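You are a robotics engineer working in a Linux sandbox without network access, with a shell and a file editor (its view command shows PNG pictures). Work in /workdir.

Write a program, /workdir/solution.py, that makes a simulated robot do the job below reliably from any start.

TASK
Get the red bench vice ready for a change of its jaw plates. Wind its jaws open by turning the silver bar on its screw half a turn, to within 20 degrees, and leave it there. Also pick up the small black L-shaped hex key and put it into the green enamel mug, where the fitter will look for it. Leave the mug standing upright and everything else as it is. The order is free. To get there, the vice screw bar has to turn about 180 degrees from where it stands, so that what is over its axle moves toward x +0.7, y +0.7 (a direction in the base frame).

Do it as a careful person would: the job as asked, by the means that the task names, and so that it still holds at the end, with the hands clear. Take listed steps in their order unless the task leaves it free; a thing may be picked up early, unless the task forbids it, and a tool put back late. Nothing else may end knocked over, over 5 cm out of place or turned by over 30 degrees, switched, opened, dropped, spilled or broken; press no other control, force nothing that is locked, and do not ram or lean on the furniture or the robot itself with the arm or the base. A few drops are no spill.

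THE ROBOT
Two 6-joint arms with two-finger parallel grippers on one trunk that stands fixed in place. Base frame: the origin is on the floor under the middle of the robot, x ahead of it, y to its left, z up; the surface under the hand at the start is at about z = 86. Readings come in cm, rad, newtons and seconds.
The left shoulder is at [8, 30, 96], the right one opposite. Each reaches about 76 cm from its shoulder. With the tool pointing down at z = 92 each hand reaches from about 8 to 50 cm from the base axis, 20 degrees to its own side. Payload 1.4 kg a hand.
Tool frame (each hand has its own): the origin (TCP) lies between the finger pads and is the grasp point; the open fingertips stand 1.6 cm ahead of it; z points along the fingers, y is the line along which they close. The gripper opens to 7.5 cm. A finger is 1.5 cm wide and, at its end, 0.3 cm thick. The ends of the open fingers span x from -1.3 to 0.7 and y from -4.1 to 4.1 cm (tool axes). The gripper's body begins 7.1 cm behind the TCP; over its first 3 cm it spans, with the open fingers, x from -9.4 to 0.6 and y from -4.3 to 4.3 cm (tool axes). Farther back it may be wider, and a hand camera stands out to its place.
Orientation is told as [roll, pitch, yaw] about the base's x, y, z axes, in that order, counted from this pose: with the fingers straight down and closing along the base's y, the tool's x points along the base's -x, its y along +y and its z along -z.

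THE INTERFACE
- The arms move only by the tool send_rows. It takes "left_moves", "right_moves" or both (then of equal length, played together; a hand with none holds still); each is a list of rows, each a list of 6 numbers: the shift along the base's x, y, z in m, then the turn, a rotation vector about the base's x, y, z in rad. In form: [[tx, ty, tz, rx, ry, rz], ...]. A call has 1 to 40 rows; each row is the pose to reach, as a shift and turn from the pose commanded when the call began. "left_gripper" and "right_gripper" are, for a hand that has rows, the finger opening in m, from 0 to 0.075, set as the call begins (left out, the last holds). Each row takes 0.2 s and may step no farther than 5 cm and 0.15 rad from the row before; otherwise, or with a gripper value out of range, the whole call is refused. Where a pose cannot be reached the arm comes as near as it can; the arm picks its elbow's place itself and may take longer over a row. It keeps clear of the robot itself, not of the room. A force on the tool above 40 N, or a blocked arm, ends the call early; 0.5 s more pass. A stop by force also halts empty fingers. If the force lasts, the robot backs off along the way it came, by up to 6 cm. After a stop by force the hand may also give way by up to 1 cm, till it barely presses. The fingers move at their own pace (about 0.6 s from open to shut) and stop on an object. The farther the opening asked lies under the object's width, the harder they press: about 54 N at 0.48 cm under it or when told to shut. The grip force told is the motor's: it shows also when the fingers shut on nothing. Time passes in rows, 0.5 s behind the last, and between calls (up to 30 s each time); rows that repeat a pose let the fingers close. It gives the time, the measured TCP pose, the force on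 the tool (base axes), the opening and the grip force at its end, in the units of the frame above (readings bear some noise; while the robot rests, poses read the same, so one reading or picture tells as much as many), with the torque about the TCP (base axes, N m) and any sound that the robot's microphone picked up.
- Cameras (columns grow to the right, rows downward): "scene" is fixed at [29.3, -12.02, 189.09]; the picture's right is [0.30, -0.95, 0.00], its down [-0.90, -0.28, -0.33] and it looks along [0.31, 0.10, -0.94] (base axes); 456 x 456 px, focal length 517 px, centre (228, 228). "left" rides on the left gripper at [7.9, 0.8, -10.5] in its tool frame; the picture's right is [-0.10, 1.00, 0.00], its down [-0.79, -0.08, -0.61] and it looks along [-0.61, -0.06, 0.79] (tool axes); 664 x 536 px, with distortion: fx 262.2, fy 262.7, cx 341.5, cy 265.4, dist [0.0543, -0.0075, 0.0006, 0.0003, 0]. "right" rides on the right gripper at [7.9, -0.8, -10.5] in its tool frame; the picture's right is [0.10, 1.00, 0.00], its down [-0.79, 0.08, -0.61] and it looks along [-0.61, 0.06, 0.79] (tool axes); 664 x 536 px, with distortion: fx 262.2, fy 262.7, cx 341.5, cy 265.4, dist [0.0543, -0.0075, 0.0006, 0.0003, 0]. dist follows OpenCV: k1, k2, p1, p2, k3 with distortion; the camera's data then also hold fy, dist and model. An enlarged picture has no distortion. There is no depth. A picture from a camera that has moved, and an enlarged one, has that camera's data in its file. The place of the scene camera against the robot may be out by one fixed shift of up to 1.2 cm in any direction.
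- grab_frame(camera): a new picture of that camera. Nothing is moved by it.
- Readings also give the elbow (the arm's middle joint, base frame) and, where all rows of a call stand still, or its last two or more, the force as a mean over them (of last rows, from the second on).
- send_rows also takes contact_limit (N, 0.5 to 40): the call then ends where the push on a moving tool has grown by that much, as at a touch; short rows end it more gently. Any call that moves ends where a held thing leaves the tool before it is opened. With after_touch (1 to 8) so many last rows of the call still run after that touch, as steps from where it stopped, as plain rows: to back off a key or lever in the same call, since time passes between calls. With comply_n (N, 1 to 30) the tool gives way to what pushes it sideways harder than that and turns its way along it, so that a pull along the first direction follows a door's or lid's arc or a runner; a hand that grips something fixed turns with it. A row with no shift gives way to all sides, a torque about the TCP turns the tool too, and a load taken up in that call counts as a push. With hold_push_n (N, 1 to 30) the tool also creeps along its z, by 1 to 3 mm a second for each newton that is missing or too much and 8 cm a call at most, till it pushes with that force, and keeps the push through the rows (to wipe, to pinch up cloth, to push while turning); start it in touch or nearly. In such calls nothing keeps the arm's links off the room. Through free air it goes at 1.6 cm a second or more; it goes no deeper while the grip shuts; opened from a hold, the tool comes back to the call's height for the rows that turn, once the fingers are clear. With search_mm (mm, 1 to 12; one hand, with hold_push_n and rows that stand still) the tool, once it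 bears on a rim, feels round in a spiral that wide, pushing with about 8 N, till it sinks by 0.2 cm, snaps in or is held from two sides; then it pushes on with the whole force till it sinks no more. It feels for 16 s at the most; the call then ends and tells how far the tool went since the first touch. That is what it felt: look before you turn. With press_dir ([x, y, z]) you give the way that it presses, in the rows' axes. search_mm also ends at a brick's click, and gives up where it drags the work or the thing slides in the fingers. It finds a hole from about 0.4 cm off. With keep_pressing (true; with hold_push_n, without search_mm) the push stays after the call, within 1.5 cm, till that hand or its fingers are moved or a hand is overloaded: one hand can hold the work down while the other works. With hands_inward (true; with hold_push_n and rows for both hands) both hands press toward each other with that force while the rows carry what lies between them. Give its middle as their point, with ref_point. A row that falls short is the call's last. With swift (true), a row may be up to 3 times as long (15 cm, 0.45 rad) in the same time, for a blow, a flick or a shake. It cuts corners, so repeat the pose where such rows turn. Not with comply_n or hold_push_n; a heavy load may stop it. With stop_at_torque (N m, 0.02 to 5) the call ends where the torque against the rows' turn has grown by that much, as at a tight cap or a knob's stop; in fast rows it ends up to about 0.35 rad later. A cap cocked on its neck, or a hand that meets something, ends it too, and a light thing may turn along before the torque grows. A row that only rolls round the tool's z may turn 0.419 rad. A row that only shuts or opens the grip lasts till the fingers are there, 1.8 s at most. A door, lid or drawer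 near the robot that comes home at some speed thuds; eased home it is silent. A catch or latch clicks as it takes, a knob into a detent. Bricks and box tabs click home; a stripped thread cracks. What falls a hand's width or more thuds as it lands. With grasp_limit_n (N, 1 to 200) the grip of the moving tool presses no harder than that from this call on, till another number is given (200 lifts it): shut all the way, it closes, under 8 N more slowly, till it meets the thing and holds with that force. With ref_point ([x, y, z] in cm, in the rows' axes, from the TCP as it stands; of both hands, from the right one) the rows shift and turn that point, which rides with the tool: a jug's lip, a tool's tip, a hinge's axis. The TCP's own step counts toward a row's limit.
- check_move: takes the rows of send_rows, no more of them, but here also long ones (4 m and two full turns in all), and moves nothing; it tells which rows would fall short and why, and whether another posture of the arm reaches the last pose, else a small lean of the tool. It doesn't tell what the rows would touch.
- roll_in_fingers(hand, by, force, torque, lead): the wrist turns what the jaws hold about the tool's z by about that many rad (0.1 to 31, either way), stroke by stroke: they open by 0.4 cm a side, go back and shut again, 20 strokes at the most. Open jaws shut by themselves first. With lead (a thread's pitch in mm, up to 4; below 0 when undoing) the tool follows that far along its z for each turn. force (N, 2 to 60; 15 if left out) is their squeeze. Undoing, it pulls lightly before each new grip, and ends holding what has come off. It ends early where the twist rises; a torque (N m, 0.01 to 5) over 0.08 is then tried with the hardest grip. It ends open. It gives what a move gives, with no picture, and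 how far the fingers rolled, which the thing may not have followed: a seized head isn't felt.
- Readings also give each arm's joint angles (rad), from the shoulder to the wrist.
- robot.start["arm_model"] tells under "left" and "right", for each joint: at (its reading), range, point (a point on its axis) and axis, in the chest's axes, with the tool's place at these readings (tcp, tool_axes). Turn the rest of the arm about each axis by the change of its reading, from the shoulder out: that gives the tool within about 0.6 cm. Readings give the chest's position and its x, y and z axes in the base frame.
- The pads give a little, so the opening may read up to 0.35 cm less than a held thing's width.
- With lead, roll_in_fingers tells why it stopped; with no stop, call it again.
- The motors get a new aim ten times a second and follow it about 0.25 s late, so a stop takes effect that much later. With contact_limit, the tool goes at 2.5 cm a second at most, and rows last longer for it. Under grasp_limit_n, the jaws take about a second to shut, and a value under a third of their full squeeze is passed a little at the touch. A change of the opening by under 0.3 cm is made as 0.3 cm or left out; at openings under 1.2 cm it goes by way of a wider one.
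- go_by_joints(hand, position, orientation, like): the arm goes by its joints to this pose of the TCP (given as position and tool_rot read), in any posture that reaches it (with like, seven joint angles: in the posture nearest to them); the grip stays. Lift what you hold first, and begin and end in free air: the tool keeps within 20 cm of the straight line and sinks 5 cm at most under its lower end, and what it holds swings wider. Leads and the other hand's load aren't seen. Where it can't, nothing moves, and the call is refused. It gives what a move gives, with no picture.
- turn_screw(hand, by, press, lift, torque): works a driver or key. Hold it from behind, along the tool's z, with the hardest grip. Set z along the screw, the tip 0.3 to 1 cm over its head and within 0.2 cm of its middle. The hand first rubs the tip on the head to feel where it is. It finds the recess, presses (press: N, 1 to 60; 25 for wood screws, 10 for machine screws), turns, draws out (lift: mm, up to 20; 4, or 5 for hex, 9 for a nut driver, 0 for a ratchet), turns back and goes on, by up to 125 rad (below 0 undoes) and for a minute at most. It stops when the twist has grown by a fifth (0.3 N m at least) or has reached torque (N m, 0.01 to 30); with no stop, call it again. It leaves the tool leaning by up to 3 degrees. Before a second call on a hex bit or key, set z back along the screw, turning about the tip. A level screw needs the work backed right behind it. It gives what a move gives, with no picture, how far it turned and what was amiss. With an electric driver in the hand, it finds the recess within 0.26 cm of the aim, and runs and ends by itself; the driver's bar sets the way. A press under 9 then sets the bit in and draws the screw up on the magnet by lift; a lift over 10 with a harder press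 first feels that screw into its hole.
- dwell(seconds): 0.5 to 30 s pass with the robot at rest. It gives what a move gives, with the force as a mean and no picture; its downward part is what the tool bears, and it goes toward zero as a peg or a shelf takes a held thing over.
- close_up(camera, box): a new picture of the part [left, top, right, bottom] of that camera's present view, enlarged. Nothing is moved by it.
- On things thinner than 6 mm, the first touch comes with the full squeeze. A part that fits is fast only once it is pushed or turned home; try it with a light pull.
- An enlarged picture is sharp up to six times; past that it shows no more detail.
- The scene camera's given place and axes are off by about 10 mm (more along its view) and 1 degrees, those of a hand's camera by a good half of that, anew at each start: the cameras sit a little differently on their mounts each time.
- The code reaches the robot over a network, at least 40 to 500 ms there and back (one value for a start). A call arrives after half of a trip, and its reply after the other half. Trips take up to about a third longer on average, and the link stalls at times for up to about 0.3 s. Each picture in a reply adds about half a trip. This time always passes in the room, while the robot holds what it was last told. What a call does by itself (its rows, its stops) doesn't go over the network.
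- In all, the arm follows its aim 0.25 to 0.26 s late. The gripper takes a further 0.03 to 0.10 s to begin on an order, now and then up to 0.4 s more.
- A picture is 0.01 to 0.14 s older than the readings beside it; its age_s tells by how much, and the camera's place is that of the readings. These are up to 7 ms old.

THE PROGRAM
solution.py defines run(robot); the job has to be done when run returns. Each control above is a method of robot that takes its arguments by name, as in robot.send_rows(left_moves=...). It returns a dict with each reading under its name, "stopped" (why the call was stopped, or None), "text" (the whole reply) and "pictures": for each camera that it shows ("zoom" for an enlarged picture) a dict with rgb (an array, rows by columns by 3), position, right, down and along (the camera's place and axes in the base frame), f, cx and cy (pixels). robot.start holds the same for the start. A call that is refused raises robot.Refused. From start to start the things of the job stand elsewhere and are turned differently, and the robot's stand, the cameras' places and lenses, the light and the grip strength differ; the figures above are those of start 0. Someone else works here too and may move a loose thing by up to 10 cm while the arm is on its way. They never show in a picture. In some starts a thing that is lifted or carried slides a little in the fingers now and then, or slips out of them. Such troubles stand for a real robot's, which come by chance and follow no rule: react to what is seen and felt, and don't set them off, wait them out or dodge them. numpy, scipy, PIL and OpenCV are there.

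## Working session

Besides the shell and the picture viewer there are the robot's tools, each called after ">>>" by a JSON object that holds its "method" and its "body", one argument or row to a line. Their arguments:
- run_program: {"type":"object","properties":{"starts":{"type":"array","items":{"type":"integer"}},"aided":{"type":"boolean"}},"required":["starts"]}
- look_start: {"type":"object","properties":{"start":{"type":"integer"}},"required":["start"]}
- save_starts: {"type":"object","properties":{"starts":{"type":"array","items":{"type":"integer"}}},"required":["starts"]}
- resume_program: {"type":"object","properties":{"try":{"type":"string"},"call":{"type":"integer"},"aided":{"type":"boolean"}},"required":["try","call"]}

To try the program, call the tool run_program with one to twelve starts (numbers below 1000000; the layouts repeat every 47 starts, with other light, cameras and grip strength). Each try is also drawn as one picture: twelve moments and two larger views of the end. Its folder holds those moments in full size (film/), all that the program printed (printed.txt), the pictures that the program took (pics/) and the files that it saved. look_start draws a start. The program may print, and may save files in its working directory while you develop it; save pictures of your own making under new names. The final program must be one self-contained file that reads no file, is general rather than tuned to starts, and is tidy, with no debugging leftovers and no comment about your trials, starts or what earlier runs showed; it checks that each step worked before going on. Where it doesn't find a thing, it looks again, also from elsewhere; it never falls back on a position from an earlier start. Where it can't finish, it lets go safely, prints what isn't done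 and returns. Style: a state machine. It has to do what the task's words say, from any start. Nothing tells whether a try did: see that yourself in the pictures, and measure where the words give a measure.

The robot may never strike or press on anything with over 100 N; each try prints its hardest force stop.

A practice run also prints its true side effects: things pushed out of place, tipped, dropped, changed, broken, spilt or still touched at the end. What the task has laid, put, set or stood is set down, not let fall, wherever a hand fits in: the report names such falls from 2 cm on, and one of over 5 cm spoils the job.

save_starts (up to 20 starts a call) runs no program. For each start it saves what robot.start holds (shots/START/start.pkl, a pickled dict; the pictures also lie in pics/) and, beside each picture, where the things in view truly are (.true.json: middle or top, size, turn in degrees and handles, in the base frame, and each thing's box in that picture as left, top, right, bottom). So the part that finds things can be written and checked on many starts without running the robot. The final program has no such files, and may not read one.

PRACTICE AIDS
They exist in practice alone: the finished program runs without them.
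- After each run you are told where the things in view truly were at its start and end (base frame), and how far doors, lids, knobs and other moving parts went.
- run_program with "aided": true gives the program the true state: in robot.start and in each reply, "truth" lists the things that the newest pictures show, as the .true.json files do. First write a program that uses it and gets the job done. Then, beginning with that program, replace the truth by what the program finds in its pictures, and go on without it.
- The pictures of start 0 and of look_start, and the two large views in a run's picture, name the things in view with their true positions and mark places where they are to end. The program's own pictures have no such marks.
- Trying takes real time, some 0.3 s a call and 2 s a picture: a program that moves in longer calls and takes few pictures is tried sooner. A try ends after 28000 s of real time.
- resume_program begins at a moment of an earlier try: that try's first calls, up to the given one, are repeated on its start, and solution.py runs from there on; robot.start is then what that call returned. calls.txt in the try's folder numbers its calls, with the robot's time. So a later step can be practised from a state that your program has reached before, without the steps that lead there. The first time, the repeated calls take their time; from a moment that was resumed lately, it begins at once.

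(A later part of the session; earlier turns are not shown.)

```bash
cd /workdir && ls && wc -l src/* dev/* && cat dev/mk.sh && cat src/a_head.py src/b_kin.py
```

```text
dev
pics
runs
shots
solution.py
src
start0
      93 src/a_head.py
     205 src/b_kin.py
     136 src/c_world.py
      68 src/d_barplan.py
     128 src/e_keyplan.py
     290 src/f_vision.py
      56 src/g_shapes.py
     157 src/h_scene.py
      87 src/i_cameras.py
     388 src/j_job.py
       4 dev/S.py
      61 dev/aid.py
      64 dev/dbg.py
      35 dev/ex1.py
      20 dev/ex2.py
      36 dev/ex3.py
      27 dev/ex4.py
       9 dev/f1.py
      37 dev/f2.py
      28 dev/h1.py
      17 dev/k0.py
       9 dev/k1.py
      30 dev/kin.py
       8 dev/lay.py
      11 dev/lv.py
   12295 dev/m0.png
   11633 dev/m1.png
   12321 dev/m2.png
   12048 dev/m3.png
       2 dev/mk.sh
      13 dev/mont.py
      15 dev/mv.py
       6 dev/mv2.py
      20 dev/ov.py
      19 dev/ov2.py
      10 dev/p1.py
      33 dev/p2.py
      10 dev/p3.py
      22 dev/s1.py
      18 dev/s2.py
      10 dev/s3.py
      11 dev/s4.py
      64 dev/search1.py
      74 dev/search2.py
    6394 dev/t.png
    7423 dev/t2.png
      12 dev/tile.py
      16 dev/tri.py
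      15 dev/v1.py
      33 dev/v2.py
   64521 total
#!/bin/sh
cd /workdir; if [ "$1" = final ]; then cat src/[a-y]_*.py > solution.py; else cat src/[a-y]_*.py dev/dbg.py > solution.py; fi; python3 -c "import solution" && wc -l solution.py; rm -rf __pycache__
"""Winds the bench vice open by half a turn and puts the hex key into the enamel mug.

Lengths are in cm and angles in rad, in the robot's base frame unless a name says otherwise.
"""
from dataclasses import dataclass, field, replace
from enum import Enum, auto
from itertools import product, takewhile

import cv2
import numpy as np
from scipy import ndimage
from scipy.optimize import linprog
from scipy.spatial.transform import Rotation

rad = np.radians
UP = np.array([0.0, 0.0, 1.0])
HANDS = ("left", "right")


class Trouble(Exception):
    """A step did not work out."""


def unit(v):
    return v / np.linalg.norm(v, axis=-1, keepdims=True)


def turn(axis, angle):
    """Rotation matrices about the x (0), y (1) or z (2) axis."""
    angle = np.asarray(angle, float)
    i, j = (axis + 1) % 3, (axis + 2) % 3
    R = np.zeros(angle.shape + (3, 3))
    R[..., axis, axis] = 1
    R[..., i, i] = R[..., j, j] = np.cos(angle)
    R[..., j, i] = np.sin(angle)
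    R[..., i, j] = -np.sin(angle)
    return R


def spin(vector):
    return Rotation.from_rotvec(vector).as_matrix()


def spin_of(R):
    return Rotation.from_matrix(R).as_rotvec()


def wrap(angle, period=2 * np.pi):
    return (angle + period / 2) % period - period / 2


def grid(*axes):
    """All combinations of the given values, as one flat array for each axis."""
    return [a.ravel() for a in np.meshgrid(*axes, indexing="ij")]


@dataclass
class Pose:
    """A place and an orientation, or a stack of them."""
    p: np.ndarray
    R: np.ndarray

    def __matmul__(self, other):
        return Pose(self.p + (self.R @ other.p[..., None])[..., 0], self.R @ other.R)

    def __getitem__(self, index):
        return Pose(self.p[index], self.R[index])

    def inverse(self):
        R = np.swapaxes(self.R, -1, -2)
        return Pose(-(R @ self.p[..., None])[..., 0], R)

    def apply(self, points):
        return self.p[..., None, :] + points @ np.swapaxes(self.R, -1, -2)

    def local(self, points):
        return (points - self.p) @ self.R

    def shifted(self, by):
        return Pose(self.p + by, self.R)

    @property
    def yaw(self):
        return np.arctan2(self.R[1, 0], self.R[0, 0])


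ORIGIN = Pose(np.zeros(3), np.eye(3))


def angle_between(first, second):
    return np.linalg.norm(spin_of(first.R @ second.R.T))


# ------------------------------------------------------------------ the arms

ARM_AXIS = {"left": np.array([6.0, 30.0, 96.0]), "right": np.array([6.0, -30.0, 96.0])}
SHOULDER, UPPER_ARM, FOREARM, WRIST = 2.0, 26.4, (-6.0, 24.5), 7.4
WRIST_TO_TCP = np.array([4.4, 0.0, 16.62])
JOINT_LOW = np.array([-2.58, -1.536, 0.035, -1.536, -1.536, -2.059])
JOINT_HIGH = np.array([2.58, 2.059, 3.054, 1.536, 1.536, 2.059])
PARKED = np.array([0.0, -0.2, 1.92, 1.36, 0.0, 0.0])
LOOKING_AHEAD = np.array([0.0, -0.2, 1.55, 0.0, 0.0, 0.0])
FRICTION_LAG = rad([0.25, 0.7, 0.42, 0.28, 0.33, 0.24])
TIP_Z, TIP_HALF, TIP_THICK, FINGER_SLANT = 1.6, 0.6, 0.3, 0.87


def forward(hand, q):
    """The tool's pose and the shoulder, elbow and two wrist joints for the angles q."""
    R0 = turn(2, q[..., 0])
    R1 = R0 @ turn(1, q[..., 1])
    R2 = R1 @ turn(1, q[..., 2])
    R3 = R2 @ turn(1, q[..., 3])
    R = R3 @ turn(0, q[..., 4]) @ turn(2, q[..., 5])
    shoulder = ARM_AXIS[hand] + SHOULDER * R0[..., 0]
    elbow = shoulder + UPPER_ARM * R1[..., 2]
    pitch = elbow + FOREARM[0] * R2[..., 0] + FOREARM[1] * R2[..., 2]
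    wrist = pitch + WRIST * R3[..., 2]
    return Pose(wrist + R @ WRIST_TO_TCP, R), (shoulder, elbow, pitch, wrist)


def inverse(hand, tool):
    """Joint angles for the tool's pose, and how far they stay from the limits (below 0: out of reach)."""
    wrist = tool.p - tool.R @ WRIST_TO_TCP - ARM_AXIS[hand]
    base = np.arctan2(wrist[..., 1], wrist[..., 0])
    M = turn(2, -base) @ tool.R
    pitch = np.arctan2(M[..., 0, 2], M[..., 2, 2]) % (2 * np.pi)
    out = np.hypot(wrist[..., 0], wrist[..., 1]) - SHOULDER - WRIST * np.sin(pitch)
    up = wrist[..., 2] - WRIST * np.cos(pitch)
    fore, span = np.hypot(*FOREARM), np.hypot(out, up)
    bend = np.arccos(np.clip((span ** 2 - UPPER_ARM ** 2 - fore ** 2) / (2 * UPPER_ARM * fore), -1, 1))
    shoulder = np.arctan2(out, up) - np.arctan2(fore * np.sin(bend), UPPER_ARM + fore * np.cos(bend))
    elbow = bend - np.arctan2(*FOREARM)
    q = np.stack([base, shoulder, elbow, pitch - shoulder - elbow, -np.arcsin(np.clip(M[..., 1, 2], -1, 1)),
                  np.arctan2(M[..., 1, 0], M[..., 1, 1])], -1)
    slack = np.minimum(q - JOINT_LOW, JOINT_HIGH - q).min(-1)
    return q, np.minimum(slack, (UPPER_ARM + fore - span) / 8)


def finger_balls(opening):
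    """Balls (x, y, z, radius) in the tool frame that fill the ends of the fingers."""
    profile = [(0.45, 1.45, 0.15), (-0.5, 1.45, 0.15), (0.45, 0.7, 0.2), (-1.1, 0.7, 0.2),
               (0.35, -0.3, 0.3), (-1.9, -0.3, 0.3), (0.25, -1.4, 0.4), (-2.7, -1.4, 0.4),
               (0.1, -2.8, 0.6), (-3.8, -2.8, 0.6)]
    return np.array([(x, side * (opening / 2 + r), z, r) for side in (-1, 1) for x, z, r in profile])


def hand_balls(hand, opening):
    """Balls that fill the rest of the hand, with its camera."""
    balls = [(x, side * (opening / 2 + 1.1), -5.9, 1.2) for side in (-1, 1) for x in (-0.4, -4.4, -8.8)]
    balls += [(x, side * 2.9, -8.6, 1.7) for side in (-1, 1) for x in (-0.9, -4.4, -7.9)]
    balls += [(-4.4, 0, -12, 3.4), (-4.4, 0, -16.6, 4.2), (2.5, 0, -13, 0.9), (5.5, 0, -13, 0.9)]
    return np.array(balls + [(9.2, 0.9 if hand == "left" else -0.9, -12.3, 1.8)])


def arm_balls(hand, q, opening, fingers=True):
    """Centres and radii of balls that fill the arm at the joint angles q."""
    tool, (_, elbow, pitch, wrist) = forward(hand, q)
    balls = hand_balls(hand, opening)
    if fingers:
        balls = np.vstack([balls, finger_balls(opening)])
    links = np.stack([(pitch + wrist) / 2, pitch, 0.7 * pitch + 0.3 * elbow, 0.4 * pitch + 0.6 * elbow], -2)
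    return np.concatenate([tool.apply(balls[:, :3]), links], -2), np.r_[balls[:, 3], 4.5, 4.5, 4.0, 4.0]


def split(start, goal, shift, angle):
    """Poses along the straight way to the goal, in steps of at most the given shift and angle."""
    rotation = spin_of(goal.R @ start.R.T)
    steps = int(max(np.linalg.norm(goal.p - start.p) / shift, np.linalg.norm(rotation) / angle)) + 1
    return [Pose(start.p + (goal.p - start.p) * t, spin(rotation * t) @ start.R)
            for t in np.arange(1, steps + 1) / steps]


def nearest_joints(hand, tool):
    """Joint angles that bring the fingertips to their place, with the tool turned as the wrist allows."""
    tip = tool.p + TIP_Z * tool.R[:, 2]
    for _ in range(4):
        q = np.clip(inverse(hand, tool)[0], JOINT_LOW + 0.02, JOINT_HIGH - 0.02)
        R = forward(hand, q)[0].R
        tool = Pose(tip - TIP_Z * R[:, 2], R)
    return q


class Arm:
    """One arm: what it was told, what it reads, where its tool truly is, and its moves.

    Each joint trails its command by its friction, so fine moves add that lag to the command.
    """

    def __init__(self, robot, hand):
        self.robot, self.hand = robot, hand
        self.note(robot.start)
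        self.told = self.read
        self.side = np.zeros(6)                         # the way in which each joint last moved
        self.shift, self.twist = np.zeros(3), np.eye(3)  # from the tool as it is read to the true one
        self.sighted = (None, self.read)                # what the camera last found, and from where
        self.pressing = False                           # whether the command lies beyond something touched

    def note(self, reply):
        R = Rotation.from_euler("xyz", reply[self.hand + "_tool_rot"]).as_matrix() @ np.diag([-1.0, 1.0, -1.0])
        self.read = Pose(np.array(reply[self.hand + "_position"], float), R)
        self.opening = reply[self.hand + "_grip_width"]

    @property
    def q(self):
        return inverse(self.hand, self.read)[0]

    @property
    def pose(self):
        return Pose(self.read.p + self.shift, self.twist @ self.read.R)

    def correct(self, pose):
        """Takes note that the tool truly has this pose."""
        self.shift, self.twist = pose.p - self.read.p, pose.R @ self.read.R.T

    def joints_for(self, goal):
        return nearest_joints(self.hand, Pose(goal.p - self.shift, self.twist.T @ goal.R))

    def off(self, goal):
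        """How far the fingertips are from where they are in the goal."""
        return np.linalg.norm(goal.p - self.pose.p + TIP_Z * (goal.R - self.pose.R)[:, 2])

    def send(self, poses, opening=None):
        """Commands the poses one after the other."""
        steps, last, grip = [], self.told, {}
        for pose in poses:
            steps += split(last, pose, 4.5, 0.14)
            last = pose
        if opening is not None:
            grip[self.hand + "_gripper"] = opening / 100
        while steps:
            rows = [[*((s.p - self.told.p) / 100).tolist(), *spin_of(s.R @ self.told.R.T).tolist()] for s in steps[:40]]
            rows = list(takewhile(lambda row: max(map(abs, row)) < 1.45, rows))
            reply = self.robot.send_rows(**{self.hand + "_moves": rows}, **grip)
            self.note(reply)
            if reply["stopped"]:
                self.pressing, self.told = False, self.read
                raise Trouble("the %s arm was stopped: %s" % (self.hand, reply["stopped"]))
            self.told, steps = steps[len(rows) - 1], steps[len(rows):]

    def anchor(self):
        """In free air, counts the next move from the readings, so that no error is carried along."""
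        if not self.pressing:
            self.told = forward(self.hand, self.q + FRICTION_LAG * self.side)[0]

    def follow(self, goals, pressing=False):
        """Moves through nearby poses, with each joint's friction allowed for."""
        self.anchor()
        q = inverse(self.hand, self.told)[0] - FRICTION_LAG * self.side
        poses = []
        for goal in goals:
            ahead = self.joints_for(goal)
            self.side = np.clip(self.side + (ahead - q) / rad(0.06), -1, 1)
            poses.append(forward(self.hand, ahead + FRICTION_LAG * self.side)[0])
            q = ahead
        self.send(poses + poses[-1:])
        self.pressing = pressing

    def slide(self, goal, step=1.5, pressing=False):
        """Moves the tool straight to the goal."""
        self.follow(split(self.pose, goal, step, 0.08), pressing)

    def reach(self, goal, within=0.15, step=1.5):
        """Moves the tool straight to the goal, and corrects what is left."""
        self.slide(goal, step)
        for _ in range(3):
            if within < self.off(goal) < 2.5:
                self.slide(goal)
        if self.off(goal) > within + 1.0:
            raise Trouble("the %s hand did not get to its place" % self.hand)

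    def sweep(self, qs, opening=None):
        """Follows a dense path of joint angles."""
        path = forward(self.hand, qs)[0]
        length = np.maximum(np.linalg.norm(np.diff(path.p, axis=0), axis=1) / 3.0,
                            np.linalg.norm(spin_of(path.R[1:] @ np.swapaxes(path.R[:-1], 1, 2)), axis=1) / 0.11)
        along = np.r_[0, np.cumsum(length + 1e-6)]
        marks = np.linspace(0, along[-1], int(along[-1]) + 2)[1:]
        rows = forward(self.hand, np.stack([np.interp(marks, along, column) for column in qs.T], -1))[0]
        self.anchor()
        self.send([rows[i] for i in range(len(marks))], opening)
        self.side, self.pressing = np.clip((qs[-1] - self.q) / FRICTION_LAG, -1, 1), False
        if np.linalg.norm(self.told.p - self.read.p) > 4:
            raise Trouble("the %s arm was held up on its way" % self.hand)

    def touch_down(self, goal):
        """Lowers the tool in small steps until the fingertips bear on what they are to rest on at the goal."""
        heights = []
        for depth in np.arange(-0.4, 2.5, 0.3):
            self.follow([goal.shifted(-depth * UP)], pressing=True)
            heights.append(self.read.p[2])
            if depth > 0.3 and heights[-3] - heights[-1] < 0.25:
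                return self.correct(self.pose.shifted(UP * (goal.p[2] - self.pose.p[2])))
        raise Trouble("the fingers found nothing under them")

    def grip(self, opening):
        self.send([self.told] * 4, opening)
```

```bash
cd /workdir && cat src/j_job.py src/i_cameras.py
```

```text
# ------------------------------------------------------------------ the job

HALF_TURN, BAR_CLOSE_ENOUGH, BAR_TOLERANCE = np.pi, rad(7), rad(18)
KEY_TRIES, BAR_TRIES, MOST_STEPS = 10, 5, 200


class State(Enum):
    PREPARE = auto()
    SURVEY = auto()
    APPROACH_KEY = auto()
    GRASP_KEY = auto()
    CARRY_KEY = auto()
    INSERT_KEY = auto()
    WATCH_BAR = auto()
    PUSH_BAR = auto()
    RECOVER = auto()
    FINISH = auto()
    DONE = auto()


class Job:
    """The state machine. Each state is a method that checks its work and returns the next state."""

    def __init__(self, robot):
        self.robot = robot
        self.arms = {hand: Arm(robot, hand) for hand in HANDS}
        self.cameras = Cameras(robot, self.arms)
        self.world = World()
        self.registered = False     # whether a hand's camera has tied the scene camera to the arms
        self.arm = None             # the arm at work
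        self.way_out = None         # where its tool has to go before it can travel
        self.grasp = None
        self.held = None            # the key in that tool's frame, while it is carried
        self.stroke = None
        self.bar_start = None
        self.bar_angle = 0.0
        self.key_done = self.bar_done = False
        self.key_tries = self.bar_tries = 0

    def run(self):
        state = State.PREPARE
        for _ in range(MOST_STEPS):
            state = self.step(state)
            if state is State.DONE:
                return
        self.step(State.FINISH)

    def step(self, state):
        try:
            return getattr(self, state.name.lower())()
        except (Trouble, self.robot.Refused) as trouble:
            print("%s: %s" % (state.name, trouble))
            if self.key_open:
                self.key_tries += 1
            else:
                self.bar_tries += 1
            return State.RECOVER

    @property
    def key_open(self):
        return not self.key_done and self.key_tries < KEY_TRIES

    # ---- moving

    def load(self, arm):
        return self.held.apply(KEY_POINTS) if self.held is not None and arm is self.arm else None

    def other(self, arm):
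        return self.arms[HANDS[1 - HANDS.index(arm.hand)]]

    def go(self, arm, q, opening=None):
        """Takes the arm to a posture, round the things and the other arm."""
        other = self.other(arm)
        world = replace(self.world, other_arm=arm_balls(other.hand, other.q, other.opening))
        if np.abs(q - arm.q).max() > 0.03:
            width = max(arm.opening, opening or 0.0)
            arm.sweep(plan_transfer(world, arm.hand, arm.q, q, width, self.load(arm), 4.0 if self.registered else 7.0), opening)
        elif opening is not None:
            arm.grip(opening)

    def park(self, arm, outward=0.0):
        self.go(arm, PARKED + np.eye(6)[0] * (outward if arm.hand == "left" else -outward))

    def travel(self, arm, pose, opening=None):
        """Takes the tool to a pose; the other arm makes way."""
        q, other = arm.joints_for(pose), self.other(arm)
        centres, radii = arm_balls(arm.hand, np.linspace(arm.q, q, 5), arm.opening)
        for outward in (0.0, 0.4, 0.8):
            balls = arm_balls(other.hand, PARKED + np.eye(6)[0] * (outward if other.hand == "left" else -outward), 0.0)
            if (np.linalg.norm(centres[..., None, :] - balls[0], axis=-1) - radii[:, None] - balls[1]).min() > 9:
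                break
        if outward > abs(other.q[0]) + 0.1 or np.abs(other.q - PARKED)[1:].max() > 0.1:
            self.park(other, outward)
        self.go(arm, q, opening)

    def work_with(self, hand):
        self.arm = self.arms[hand]
        return self.arm

    # ---- looking with a hand

    def sight(self, arm, target):
        """Fits the target to the hand's picture and learns from that where the tool truly is."""
        name, read = arm.sighted
        far = min(np.linalg.norm(arm.read.p - read.p) / 25 + angle_between(arm.read, read) / 0.7, 1.0)
        far = far if name == target.name else 1.0
        shift = 0.3 + 0.7 * far if self.registered else 2.0
        prior = Prior(target.pose, Pose(arm.pose.p, np.eye(3)), np.r_[[shift] * 3, [rad(1.2 + 2.3 * far)] * 3])
        view = self.cameras.from_hand(arm)
        middle = (target.points.min(0) + target.points.max(0)) / 2
        half = np.linalg.norm(target.points - middle, axis=1).max() * (1.6 if target.name == "vice" else 1.15)
        density = min(view.focal[0] / np.linalg.norm(middle - view.pose.p) / 1.8, 9.0)
        fit = locate(view, target.shapes, prior, middle, half, density, 3.2 * shift)
        if fit.quality[0] < 0.42 or fit.score < 0.35:
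            raise Trouble("the %s is not where it was seen before" % target.name)
        correction = target.pose @ fit.pose.inverse()
        arm.correct(correction @ arm.pose)
        arm.sighted = (target.name, arm.read)
        return replace(view, pose=correction @ view.pose)

    def sight_again(self, arm, target):
        if self.cameras.shows(arm, target.points) > 0.75:
            self.sight(arm, target)

    def look_at(self, arm, target, goal, opening=None):
        """Sights the target from near the goal and moves the map to suit; returns the view and how far it moved."""
        width = arm.opening if opening is None else opening
        camera = self.cameras.in_tool(arm.hand, width)
        margin = 2.0 if self.registered else 5.5
        pose = plan_view(self.world, target.screen, camera, arm.hand, goal, target.points, width, margin, self.load(arm))
        self.travel(arm, pose, opening)
        view = self.sight(arm, target)
        by = -arm.shift * (1, 1, 0)
        arm.shift += by
        self.world.shift(by)
        self.cameras.scene_shift += by
        self.registered = True
        return replace(view, pose=view.pose.shifted(by)), np.linalg.norm(by)

    # ---- looking over the bench

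    def lookouts(self):
        """Ways to get pictures of the bench, the easiest first; each takes a point and a half width."""
        for outward in (0.0, 0.6):
            for arm in self.arms.values():
                self.park(arm, outward)
            yield self.cameras.from_above
        for (reach, inward), arm in product(((30, 0.5), (40, 0.7), (40, 0.1), (30, 1.1)), self.arms.values()):
            heading = turn(2, -inward if arm.hand == "left" else inward)
            pose = Pose(ARM_AXIS[arm.hand], heading) @ Pose(np.array([reach + 14.0, 0.0, 17.0]), turn(1, rad(125)))
            self.travel(arm, pose)
            view = self.cameras.from_hand(arm)
            yield lambda point=None, half=None: view
            self.park(arm)

    def map_bench(self, look):
        """Finds the vice, the mug and what else stands there; False unless both are found."""
        world, view = self.world, look()
        if world.vice is None:
            fit = find_vice(view)
            if fit is None:
                return False
            close = look(fit.pose.p + 8 * fit.pose.R[:, 0], 17)
            world.vice = scan(close, [VICE, BAR, HUB], [fit.pose], 12, 6, 1.0, 1)[0].pose
        fit = find_mug(bench_top(view, world, mug=False))
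        if fit is None:
            return False
        close = look(fit.pose.p + 5 * UP, 11)
        world.mug = scan(close, [MUG_BODY, MUG_RIM], [fit.pose], 7, 8, 1.0, 1)[0].pose.p
        world.handle = find_handle(close, world.mug)
        self.key_done = self.held is None and key_in_mug(close, world.mug) > 0.55
        view = bench_top(view, world)
        fit = find_disc(view, world)
        world.disc = None if fit is None else fit.pose.p
        world.clutter = find_clutter(view, world)
        return True

    def map_key(self, look):
        """Searches the bench for the key, starting at the disc; False unless it is found."""
        world = self.world
        spots = [(spot, 19) for spot in world.vice.apply(np.stack(grid([18, 42], [-19, 5, -43], [-BAR_HEIGHT]), -1))]
        if world.disc is not None:
            spots = [(world.disc, 10), (world.disc, 20)] + spots
        for spot, half in spots:
            view = bench_top(look(spot, half), world)
            fit = find_key(view, world, spot, half - 5)
            if fit is None or fit.score < 0.33:
                continue
            if world.disc is not None:
                close = look(world.disc, 10) if half > 10 else view
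                disc = best_of(scan(close, [DISC], [Pose(world.disc, np.eye(3))], 4, 9, 0.8, 1), 0.5)
                world.disc = world.disc if disc is None else disc.pose.p
            middle = fit.pose.p + fit.pose.R @ KEY_MIDDLE
            fit = find_key(bench_top(look(middle, 9), world), world, middle, 2)
            if fit is not None and fit.score > 0.5:
                world.key = fit.pose
                return True
        return False

    # ---- the key in the hand

    def check_hold(self):
        if self.arm.opening < 0.15:
            self.held = None
            raise Trouble("the key is not in the fingers")

    def measure_hold(self):
        """Sees how the key lies in the fingers, where they don't hide it; returns by how far its ends moved."""
        arm, before = self.arm, self.held.apply(KEY_POINTS)
        view = replace(self.cameras.in_tool(arm.hand, arm.opening), rgb=self.cameras.picture(arm))
        self.check_hold()
        prior = Prior(self.held, self.grasp.pinch, np.r_[0.6, 0.08, 0.3, rad([15, 18, 2])])
        fit = locate(view, [KEY], prior, before.mean(0), 8, 8, 0.4, 400)
        if fit.quality[0] > 0.55 and fit.share[0] > 0.55:
            self.held = fit.pose
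        return np.linalg.norm(self.held.apply(KEY_POINTS) - before, axis=1).max()

    def placing(self):
        placing = plan_placing(self.world, self.arm.hand, self.held)
        if placing is None:
            self.put_back()
            raise Trouble("the key lay badly in the fingers for the mug")
        return placing

    def put_back(self):
        """Lays the key down where it was taken from."""
        arm, goal = self.arm, self.grasp.tool
        goal = goal.shifted(UP * max(0.5 - self.world.support_distance((goal @ self.held).apply(KEY_POINTS)).min(), 0.2))
        self.way_out = goal.shifted(self.grasp.away)
        self.travel(arm, self.way_out)
        arm.slide(goal, 0.7)
        arm.grip(GRIP_OPENING)
        self.held = None

    # ---- the states

    def prepare(self):
        for arm in self.arms.values():
            arm.slide(arm.pose.shifted(UP * max(99 - arm.pose.p[2], 0)), 3.0)
            for heading in (0.0, -0.4, 0.4):
                self.go(arm, LOOKING_AHEAD + np.eye(6)[0] * heading, 7.5)
                if self.cameras.calibrate(arm):
                    break
            self.park(arm)
        return State.SURVEY

    def survey(self):
        for look in self.lookouts():
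            if self.map_bench(look):
                if self.key_done:
                    return State.WATCH_BAR
                if self.held is not None:
                    return State.CARRY_KEY
                if self.map_key(look):
                    return State.APPROACH_KEY
        self.key_tries += KEY_TRIES // 2
        raise Trouble("the vice, the mug or the key is nowhere to be seen")

    def approach_key(self):
        self.grasp = plan_pick(self.world)
        if self.grasp is None:
            raise Trouble("the key is out of reach")
        arm, registered = self.work_with(self.grasp.hand), self.registered
        _, moved = self.look_at(arm, key_target(self.world), self.grasp.tool.shifted(self.grasp.away), self.grasp.opening)
        if moved > 1.5 or not registered:
            return State.APPROACH_KEY
        self.grasp = plan_pick(self.world, [arm.hand])
        return State.APPROACH_KEY if self.grasp is None else State.GRASP_KEY

    def grasp_key(self):
        arm, grasp, target = self.arm, self.grasp, key_target(self.world)
        self.travel(arm, grasp.tool.shifted(grasp.away), grasp.opening)
        self.way_out = grasp.tool.shifted(grasp.away)
        for part in (1.0, 0.4):
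            arm.reach(grasp.tool.shifted(part * grasp.away))
            self.sight_again(arm, target)
        arm.reach(grasp.tool.shifted(0.3 * grasp.away))
        if grasp.bite < 0.5:
            arm.touch_down(grasp.tool)
        else:
            arm.reach(grasp.tool, step=0.7)
        arm.grip(0.0)
        self.held = grasp.held
        self.check_hold()
        arm.slide(grasp.tool.shifted(2.5 * UP), 0.8)
        arm.slide(self.way_out.shifted(1.5 * UP))
        self.way_out = None
        self.measure_hold()
        return State.CARRY_KEY

    def carry_key(self):
        _, moved = self.look_at(self.arm, mug_target(self.world), self.placing().above)
        return State.CARRY_KEY if max(moved, self.measure_hold()) > 2.0 else State.INSERT_KEY

    def insert_key(self):
        arm, placing = self.arm, self.placing()
        self.travel(arm, placing.above)
        self.way_out = placing.above
        self.sight_again(arm, mug_target(self.world))
        arm.reach(placing.above, 0.3)
        if self.measure_hold() > 1.0:
            return State.INSERT_KEY
        arm.reach(placing.tool, 0.6, 1.0)
        arm.grip(RELEASE_OPENING)
        self.held = None
        arm.slide(placing.above)
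        self.way_out = None
        return State.SURVEY

    def watch_bar(self):
        if self.stroke is None:
            self.stroke = plan_stroke(self.world, self.bar_angle, self.bar_angle + HALF_TURN)
        arm, stroke, registered = self.work_with(self.stroke.hand), self.stroke, self.registered
        goal = pushing_poses(self.world.vice, stroke.R, stroke.first, PUSH_GAP, STAND_OFF)
        view, moved = self.look_at(arm, vice_target(self.world), goal, 0.0)
        self.bar_angle = find_bar(view, self.world.vice, self.bar_angle)
        if self.bar_start is None:
            self.bar_start = self.bar_angle
        rest = self.bar_start + HALF_TURN - self.bar_angle
        self.bar_done = abs(rest) < BAR_TOLERANCE
        if rest < BAR_CLOSE_ENOUGH:
            return State.FINISH
        self.stroke = plan_stroke(self.world, self.bar_angle, self.bar_start + HALF_TURN, arm.hand)
        return State.PUSH_BAR if self.stroke.hand == arm.hand and registered and moved < 2 else State.WATCH_BAR

    def push_bar(self):
        arm, stroke, vice = self.arm, self.stroke, self.world.vice
        outside = pushing_poses(vice, stroke.R, stroke.first, PUSH_GAP, STAND_OFF)
        self.travel(arm, outside, 0.0)
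        self.sight_again(arm, vice_target(self.world))
        arm.reach(outside, 0.3)
        angles = np.arange(stroke.first - rad(20), stroke.last + rad(45), rad(1))
        arc = pushing_poses(vice, stroke.R, angles)
        self.way_out, self.bar_done = outside, False
        arm.reach(pushing_poses(vice, stroke.R, stroke.first, PUSH_GAP), 0.3)
        aim = reached = stroke.first
        try:
            for _ in range(5):
                way = np.linspace(aim, min(aim + stroke.last - reached, angles[-1]), int((stroke.last - reached) / rad(6)) + 2)
                poses, aim = pushing_poses(vice, stroke.R, way), way[-1]
                arm.follow([poses[i] for i in range(len(way))], pressing=True)
                reached = angles[np.linalg.norm(arc.p - arm.pose.p, axis=1).argmin()]
                if reached > stroke.last - rad(2):
                    break
        finally:
            reached = angles[np.linalg.norm(arc.p - arm.pose.p, axis=1).argmin()]
            self.bar_angle += reached - stroke.first
            self.way_out = pushing_poses(vice, stroke.R, reached, PUSH_GAP, STAND_OFF)
            self.stroke = replace(stroke, first=reached)
        arm.slide(pushing_poses(vice, stroke.R, reached, 1.0))
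        arm.slide(self.way_out)
        self.way_out = None
        if reached < stroke.first + (stroke.last - stroke.first) / 3:
            raise Trouble("the bar did not follow the fingers")
        return State.WATCH_BAR

    def recover(self):
        way_out, self.way_out = self.way_out, None
        if way_out is not None:
            self.arm.slide(way_out)
        if self.held is not None:
            self.check_hold()
        if self.key_open:
            return State.SURVEY
        if self.bar_tries >= BAR_TRIES or self.world.vice is None:
            return State.FINISH
        if self.held is not None:
            self.put_back()
            return State.RECOVER
        return State.WATCH_BAR

    def finish(self):
        try:
            for arm in self.arms.values():
                self.park(arm)
        except (Trouble, self.robot.Refused) as trouble:
            print("The arms are not parked: %s." % trouble)
        if not self.key_done:
            print("Not done: the hex key is not in the mug.")
        if not self.bar_done:
            print("Not done: the bar is not seen at half a turn.")
        if self.key_done and self.bar_done:
            print("Done: the key is in the mug and the bar has turned %.0f degrees." % np.degrees(self.bar_angle - self.bar_start))
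        return State.DONE


def run(robot):
    Job(robot).run()
# ------------------------------------------------------------------ the cameras


@dataclass
class Target:
    """Something by which a hand finds its place: its shapes in the frame of its pose, and points that span it."""
    name: str
    shapes: list
    pose: Pose
    points: np.ndarray
    screen: World = None    # what may stand in the line of sight


def key_target(world):
    shapes, points = [KEY], world.key.apply(KEY_POINTS)
    if world.disc is not None and np.linalg.norm(points - world.disc, axis=1).min() < 8:
        shapes.append(replace(DISC, weight=0.7).placed(world.key.inverse() @ Pose(world.disc, np.eye(3))))
        points = np.vstack([points, ring(world.disc, UP, DISC_RADIUS, 6)])
    return Target("key", shapes, world.key, points, replace(world, clutter=[], other_arm=None))


def mug_target(world):
    points = np.vstack([ring(world.mug + z * UP, UP, MUG_OUTER + 0.5, count) for z, count in ((MUG_HEIGHT, 12), (2, 4))])
    return Target("mug", [MUG_RIM, MUG_BODY], Pose(world.mug, np.eye(3)), points)


def vice_target(world):
    points = np.vstack([ring((0, 0, 0), (1, 0, 0), 6.0, 10), [(0, 0, 0), (5, -7, 7), (5, 7, 7), (7, -8, -4), (7, 8, -4)]])
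    return Target("vice", [VICE, HUB], world.vice, world.vice.apply(points))


class Cameras:
    """Pictures as views, with the robot masked out and the cameras' places corrected."""

    def __init__(self, robot, arms):
        self.robot, self.arms = robot, arms
        self.scene = View.of(robot.start["pictures"]["scene"])
        self.scene_shift = np.zeros(3)
        self.mounts = {}
        for hand, arm in arms.items():
            view = View.of(robot.start["pictures"][hand])
            self.mounts[hand] = replace(view, pose=arm.read.inverse() @ view.pose)

    def from_above(self, point=None, half=None):
        """The scene camera's whole picture, or an enlarged one of what lies within half cm of the point."""
        if point is None:
            view = View.of(self.robot.grab_frame(camera="scene")["pictures"]["scene"])
        else:
            point, size = point - self.scene_shift, self.scene.size
            half = int(np.clip(half * self.scene.focal[0] / self.scene.pose.local(point)[2], size.min() / 12, size.min() / 2))
            middle = np.clip(self.scene.project(point), half, size - half).astype(int)
            box = [*(middle - half).tolist(), *(middle + half).tolist()]
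            view = View.of(self.robot.close_up(camera="scene", box=box)["pictures"]["zoom"])
        view.pose = view.pose.shifted(self.scene_shift)
        for arm in self.arms.values():
            for centre, radius in zip(*arm_balls(arm.hand, arm.q, arm.opening)):
                view.hide(ring(centre, centre - view.pose.p, radius + 1.5, 10))
        return view

    def in_tool(self, hand, opening):
        """A hand's camera in the tool's frame, with the gripper masked out."""
        return without(self.mounts[hand], (finger_shape(opening, 0.12).solids + [GRIPPER_BODY], ORIGIN))

    def picture(self, arm):
        reply = self.robot.grab_frame(camera=arm.hand)
        arm.note(reply)
        return np.asarray(reply["pictures"][arm.hand]["rgb"], np.float32)

    def from_hand(self, arm):
        rgb, view = self.picture(arm), self.in_tool(arm.hand, arm.opening)
        return replace(view, rgb=rgb, pose=arm.pose @ view.pose)

    def shows(self, arm, points):
        """The share of the points that the hand's camera has in view."""
        view = self.in_tool(arm.hand, arm.opening)
        return view.shows(view.project(arm.pose.local(points))).mean()

    def calibrate(self, arm):
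        """Finds where the camera sits from the open fingers in its picture; False if they show poorly."""
        view = without(replace(self.mounts[arm.hand], rgb=self.picture(arm)), ([GRIPPER_BODY], ORIGIN))
        prior = Prior(ORIGIN, view.pose, np.r_[0.35, 0.35, 0.8, rad([0.5, 0.5, 0.5])])
        fit = locate(view, [finger_shape(arm.opening)], prior, -UP, 7.5, 11, 1.5, 30)
        if fit.quality[0] > 0.65:
            self.mounts[arm.hand].pose = fit.pose.inverse() @ view.pose
        return fit.quality[0] > 0.65
```

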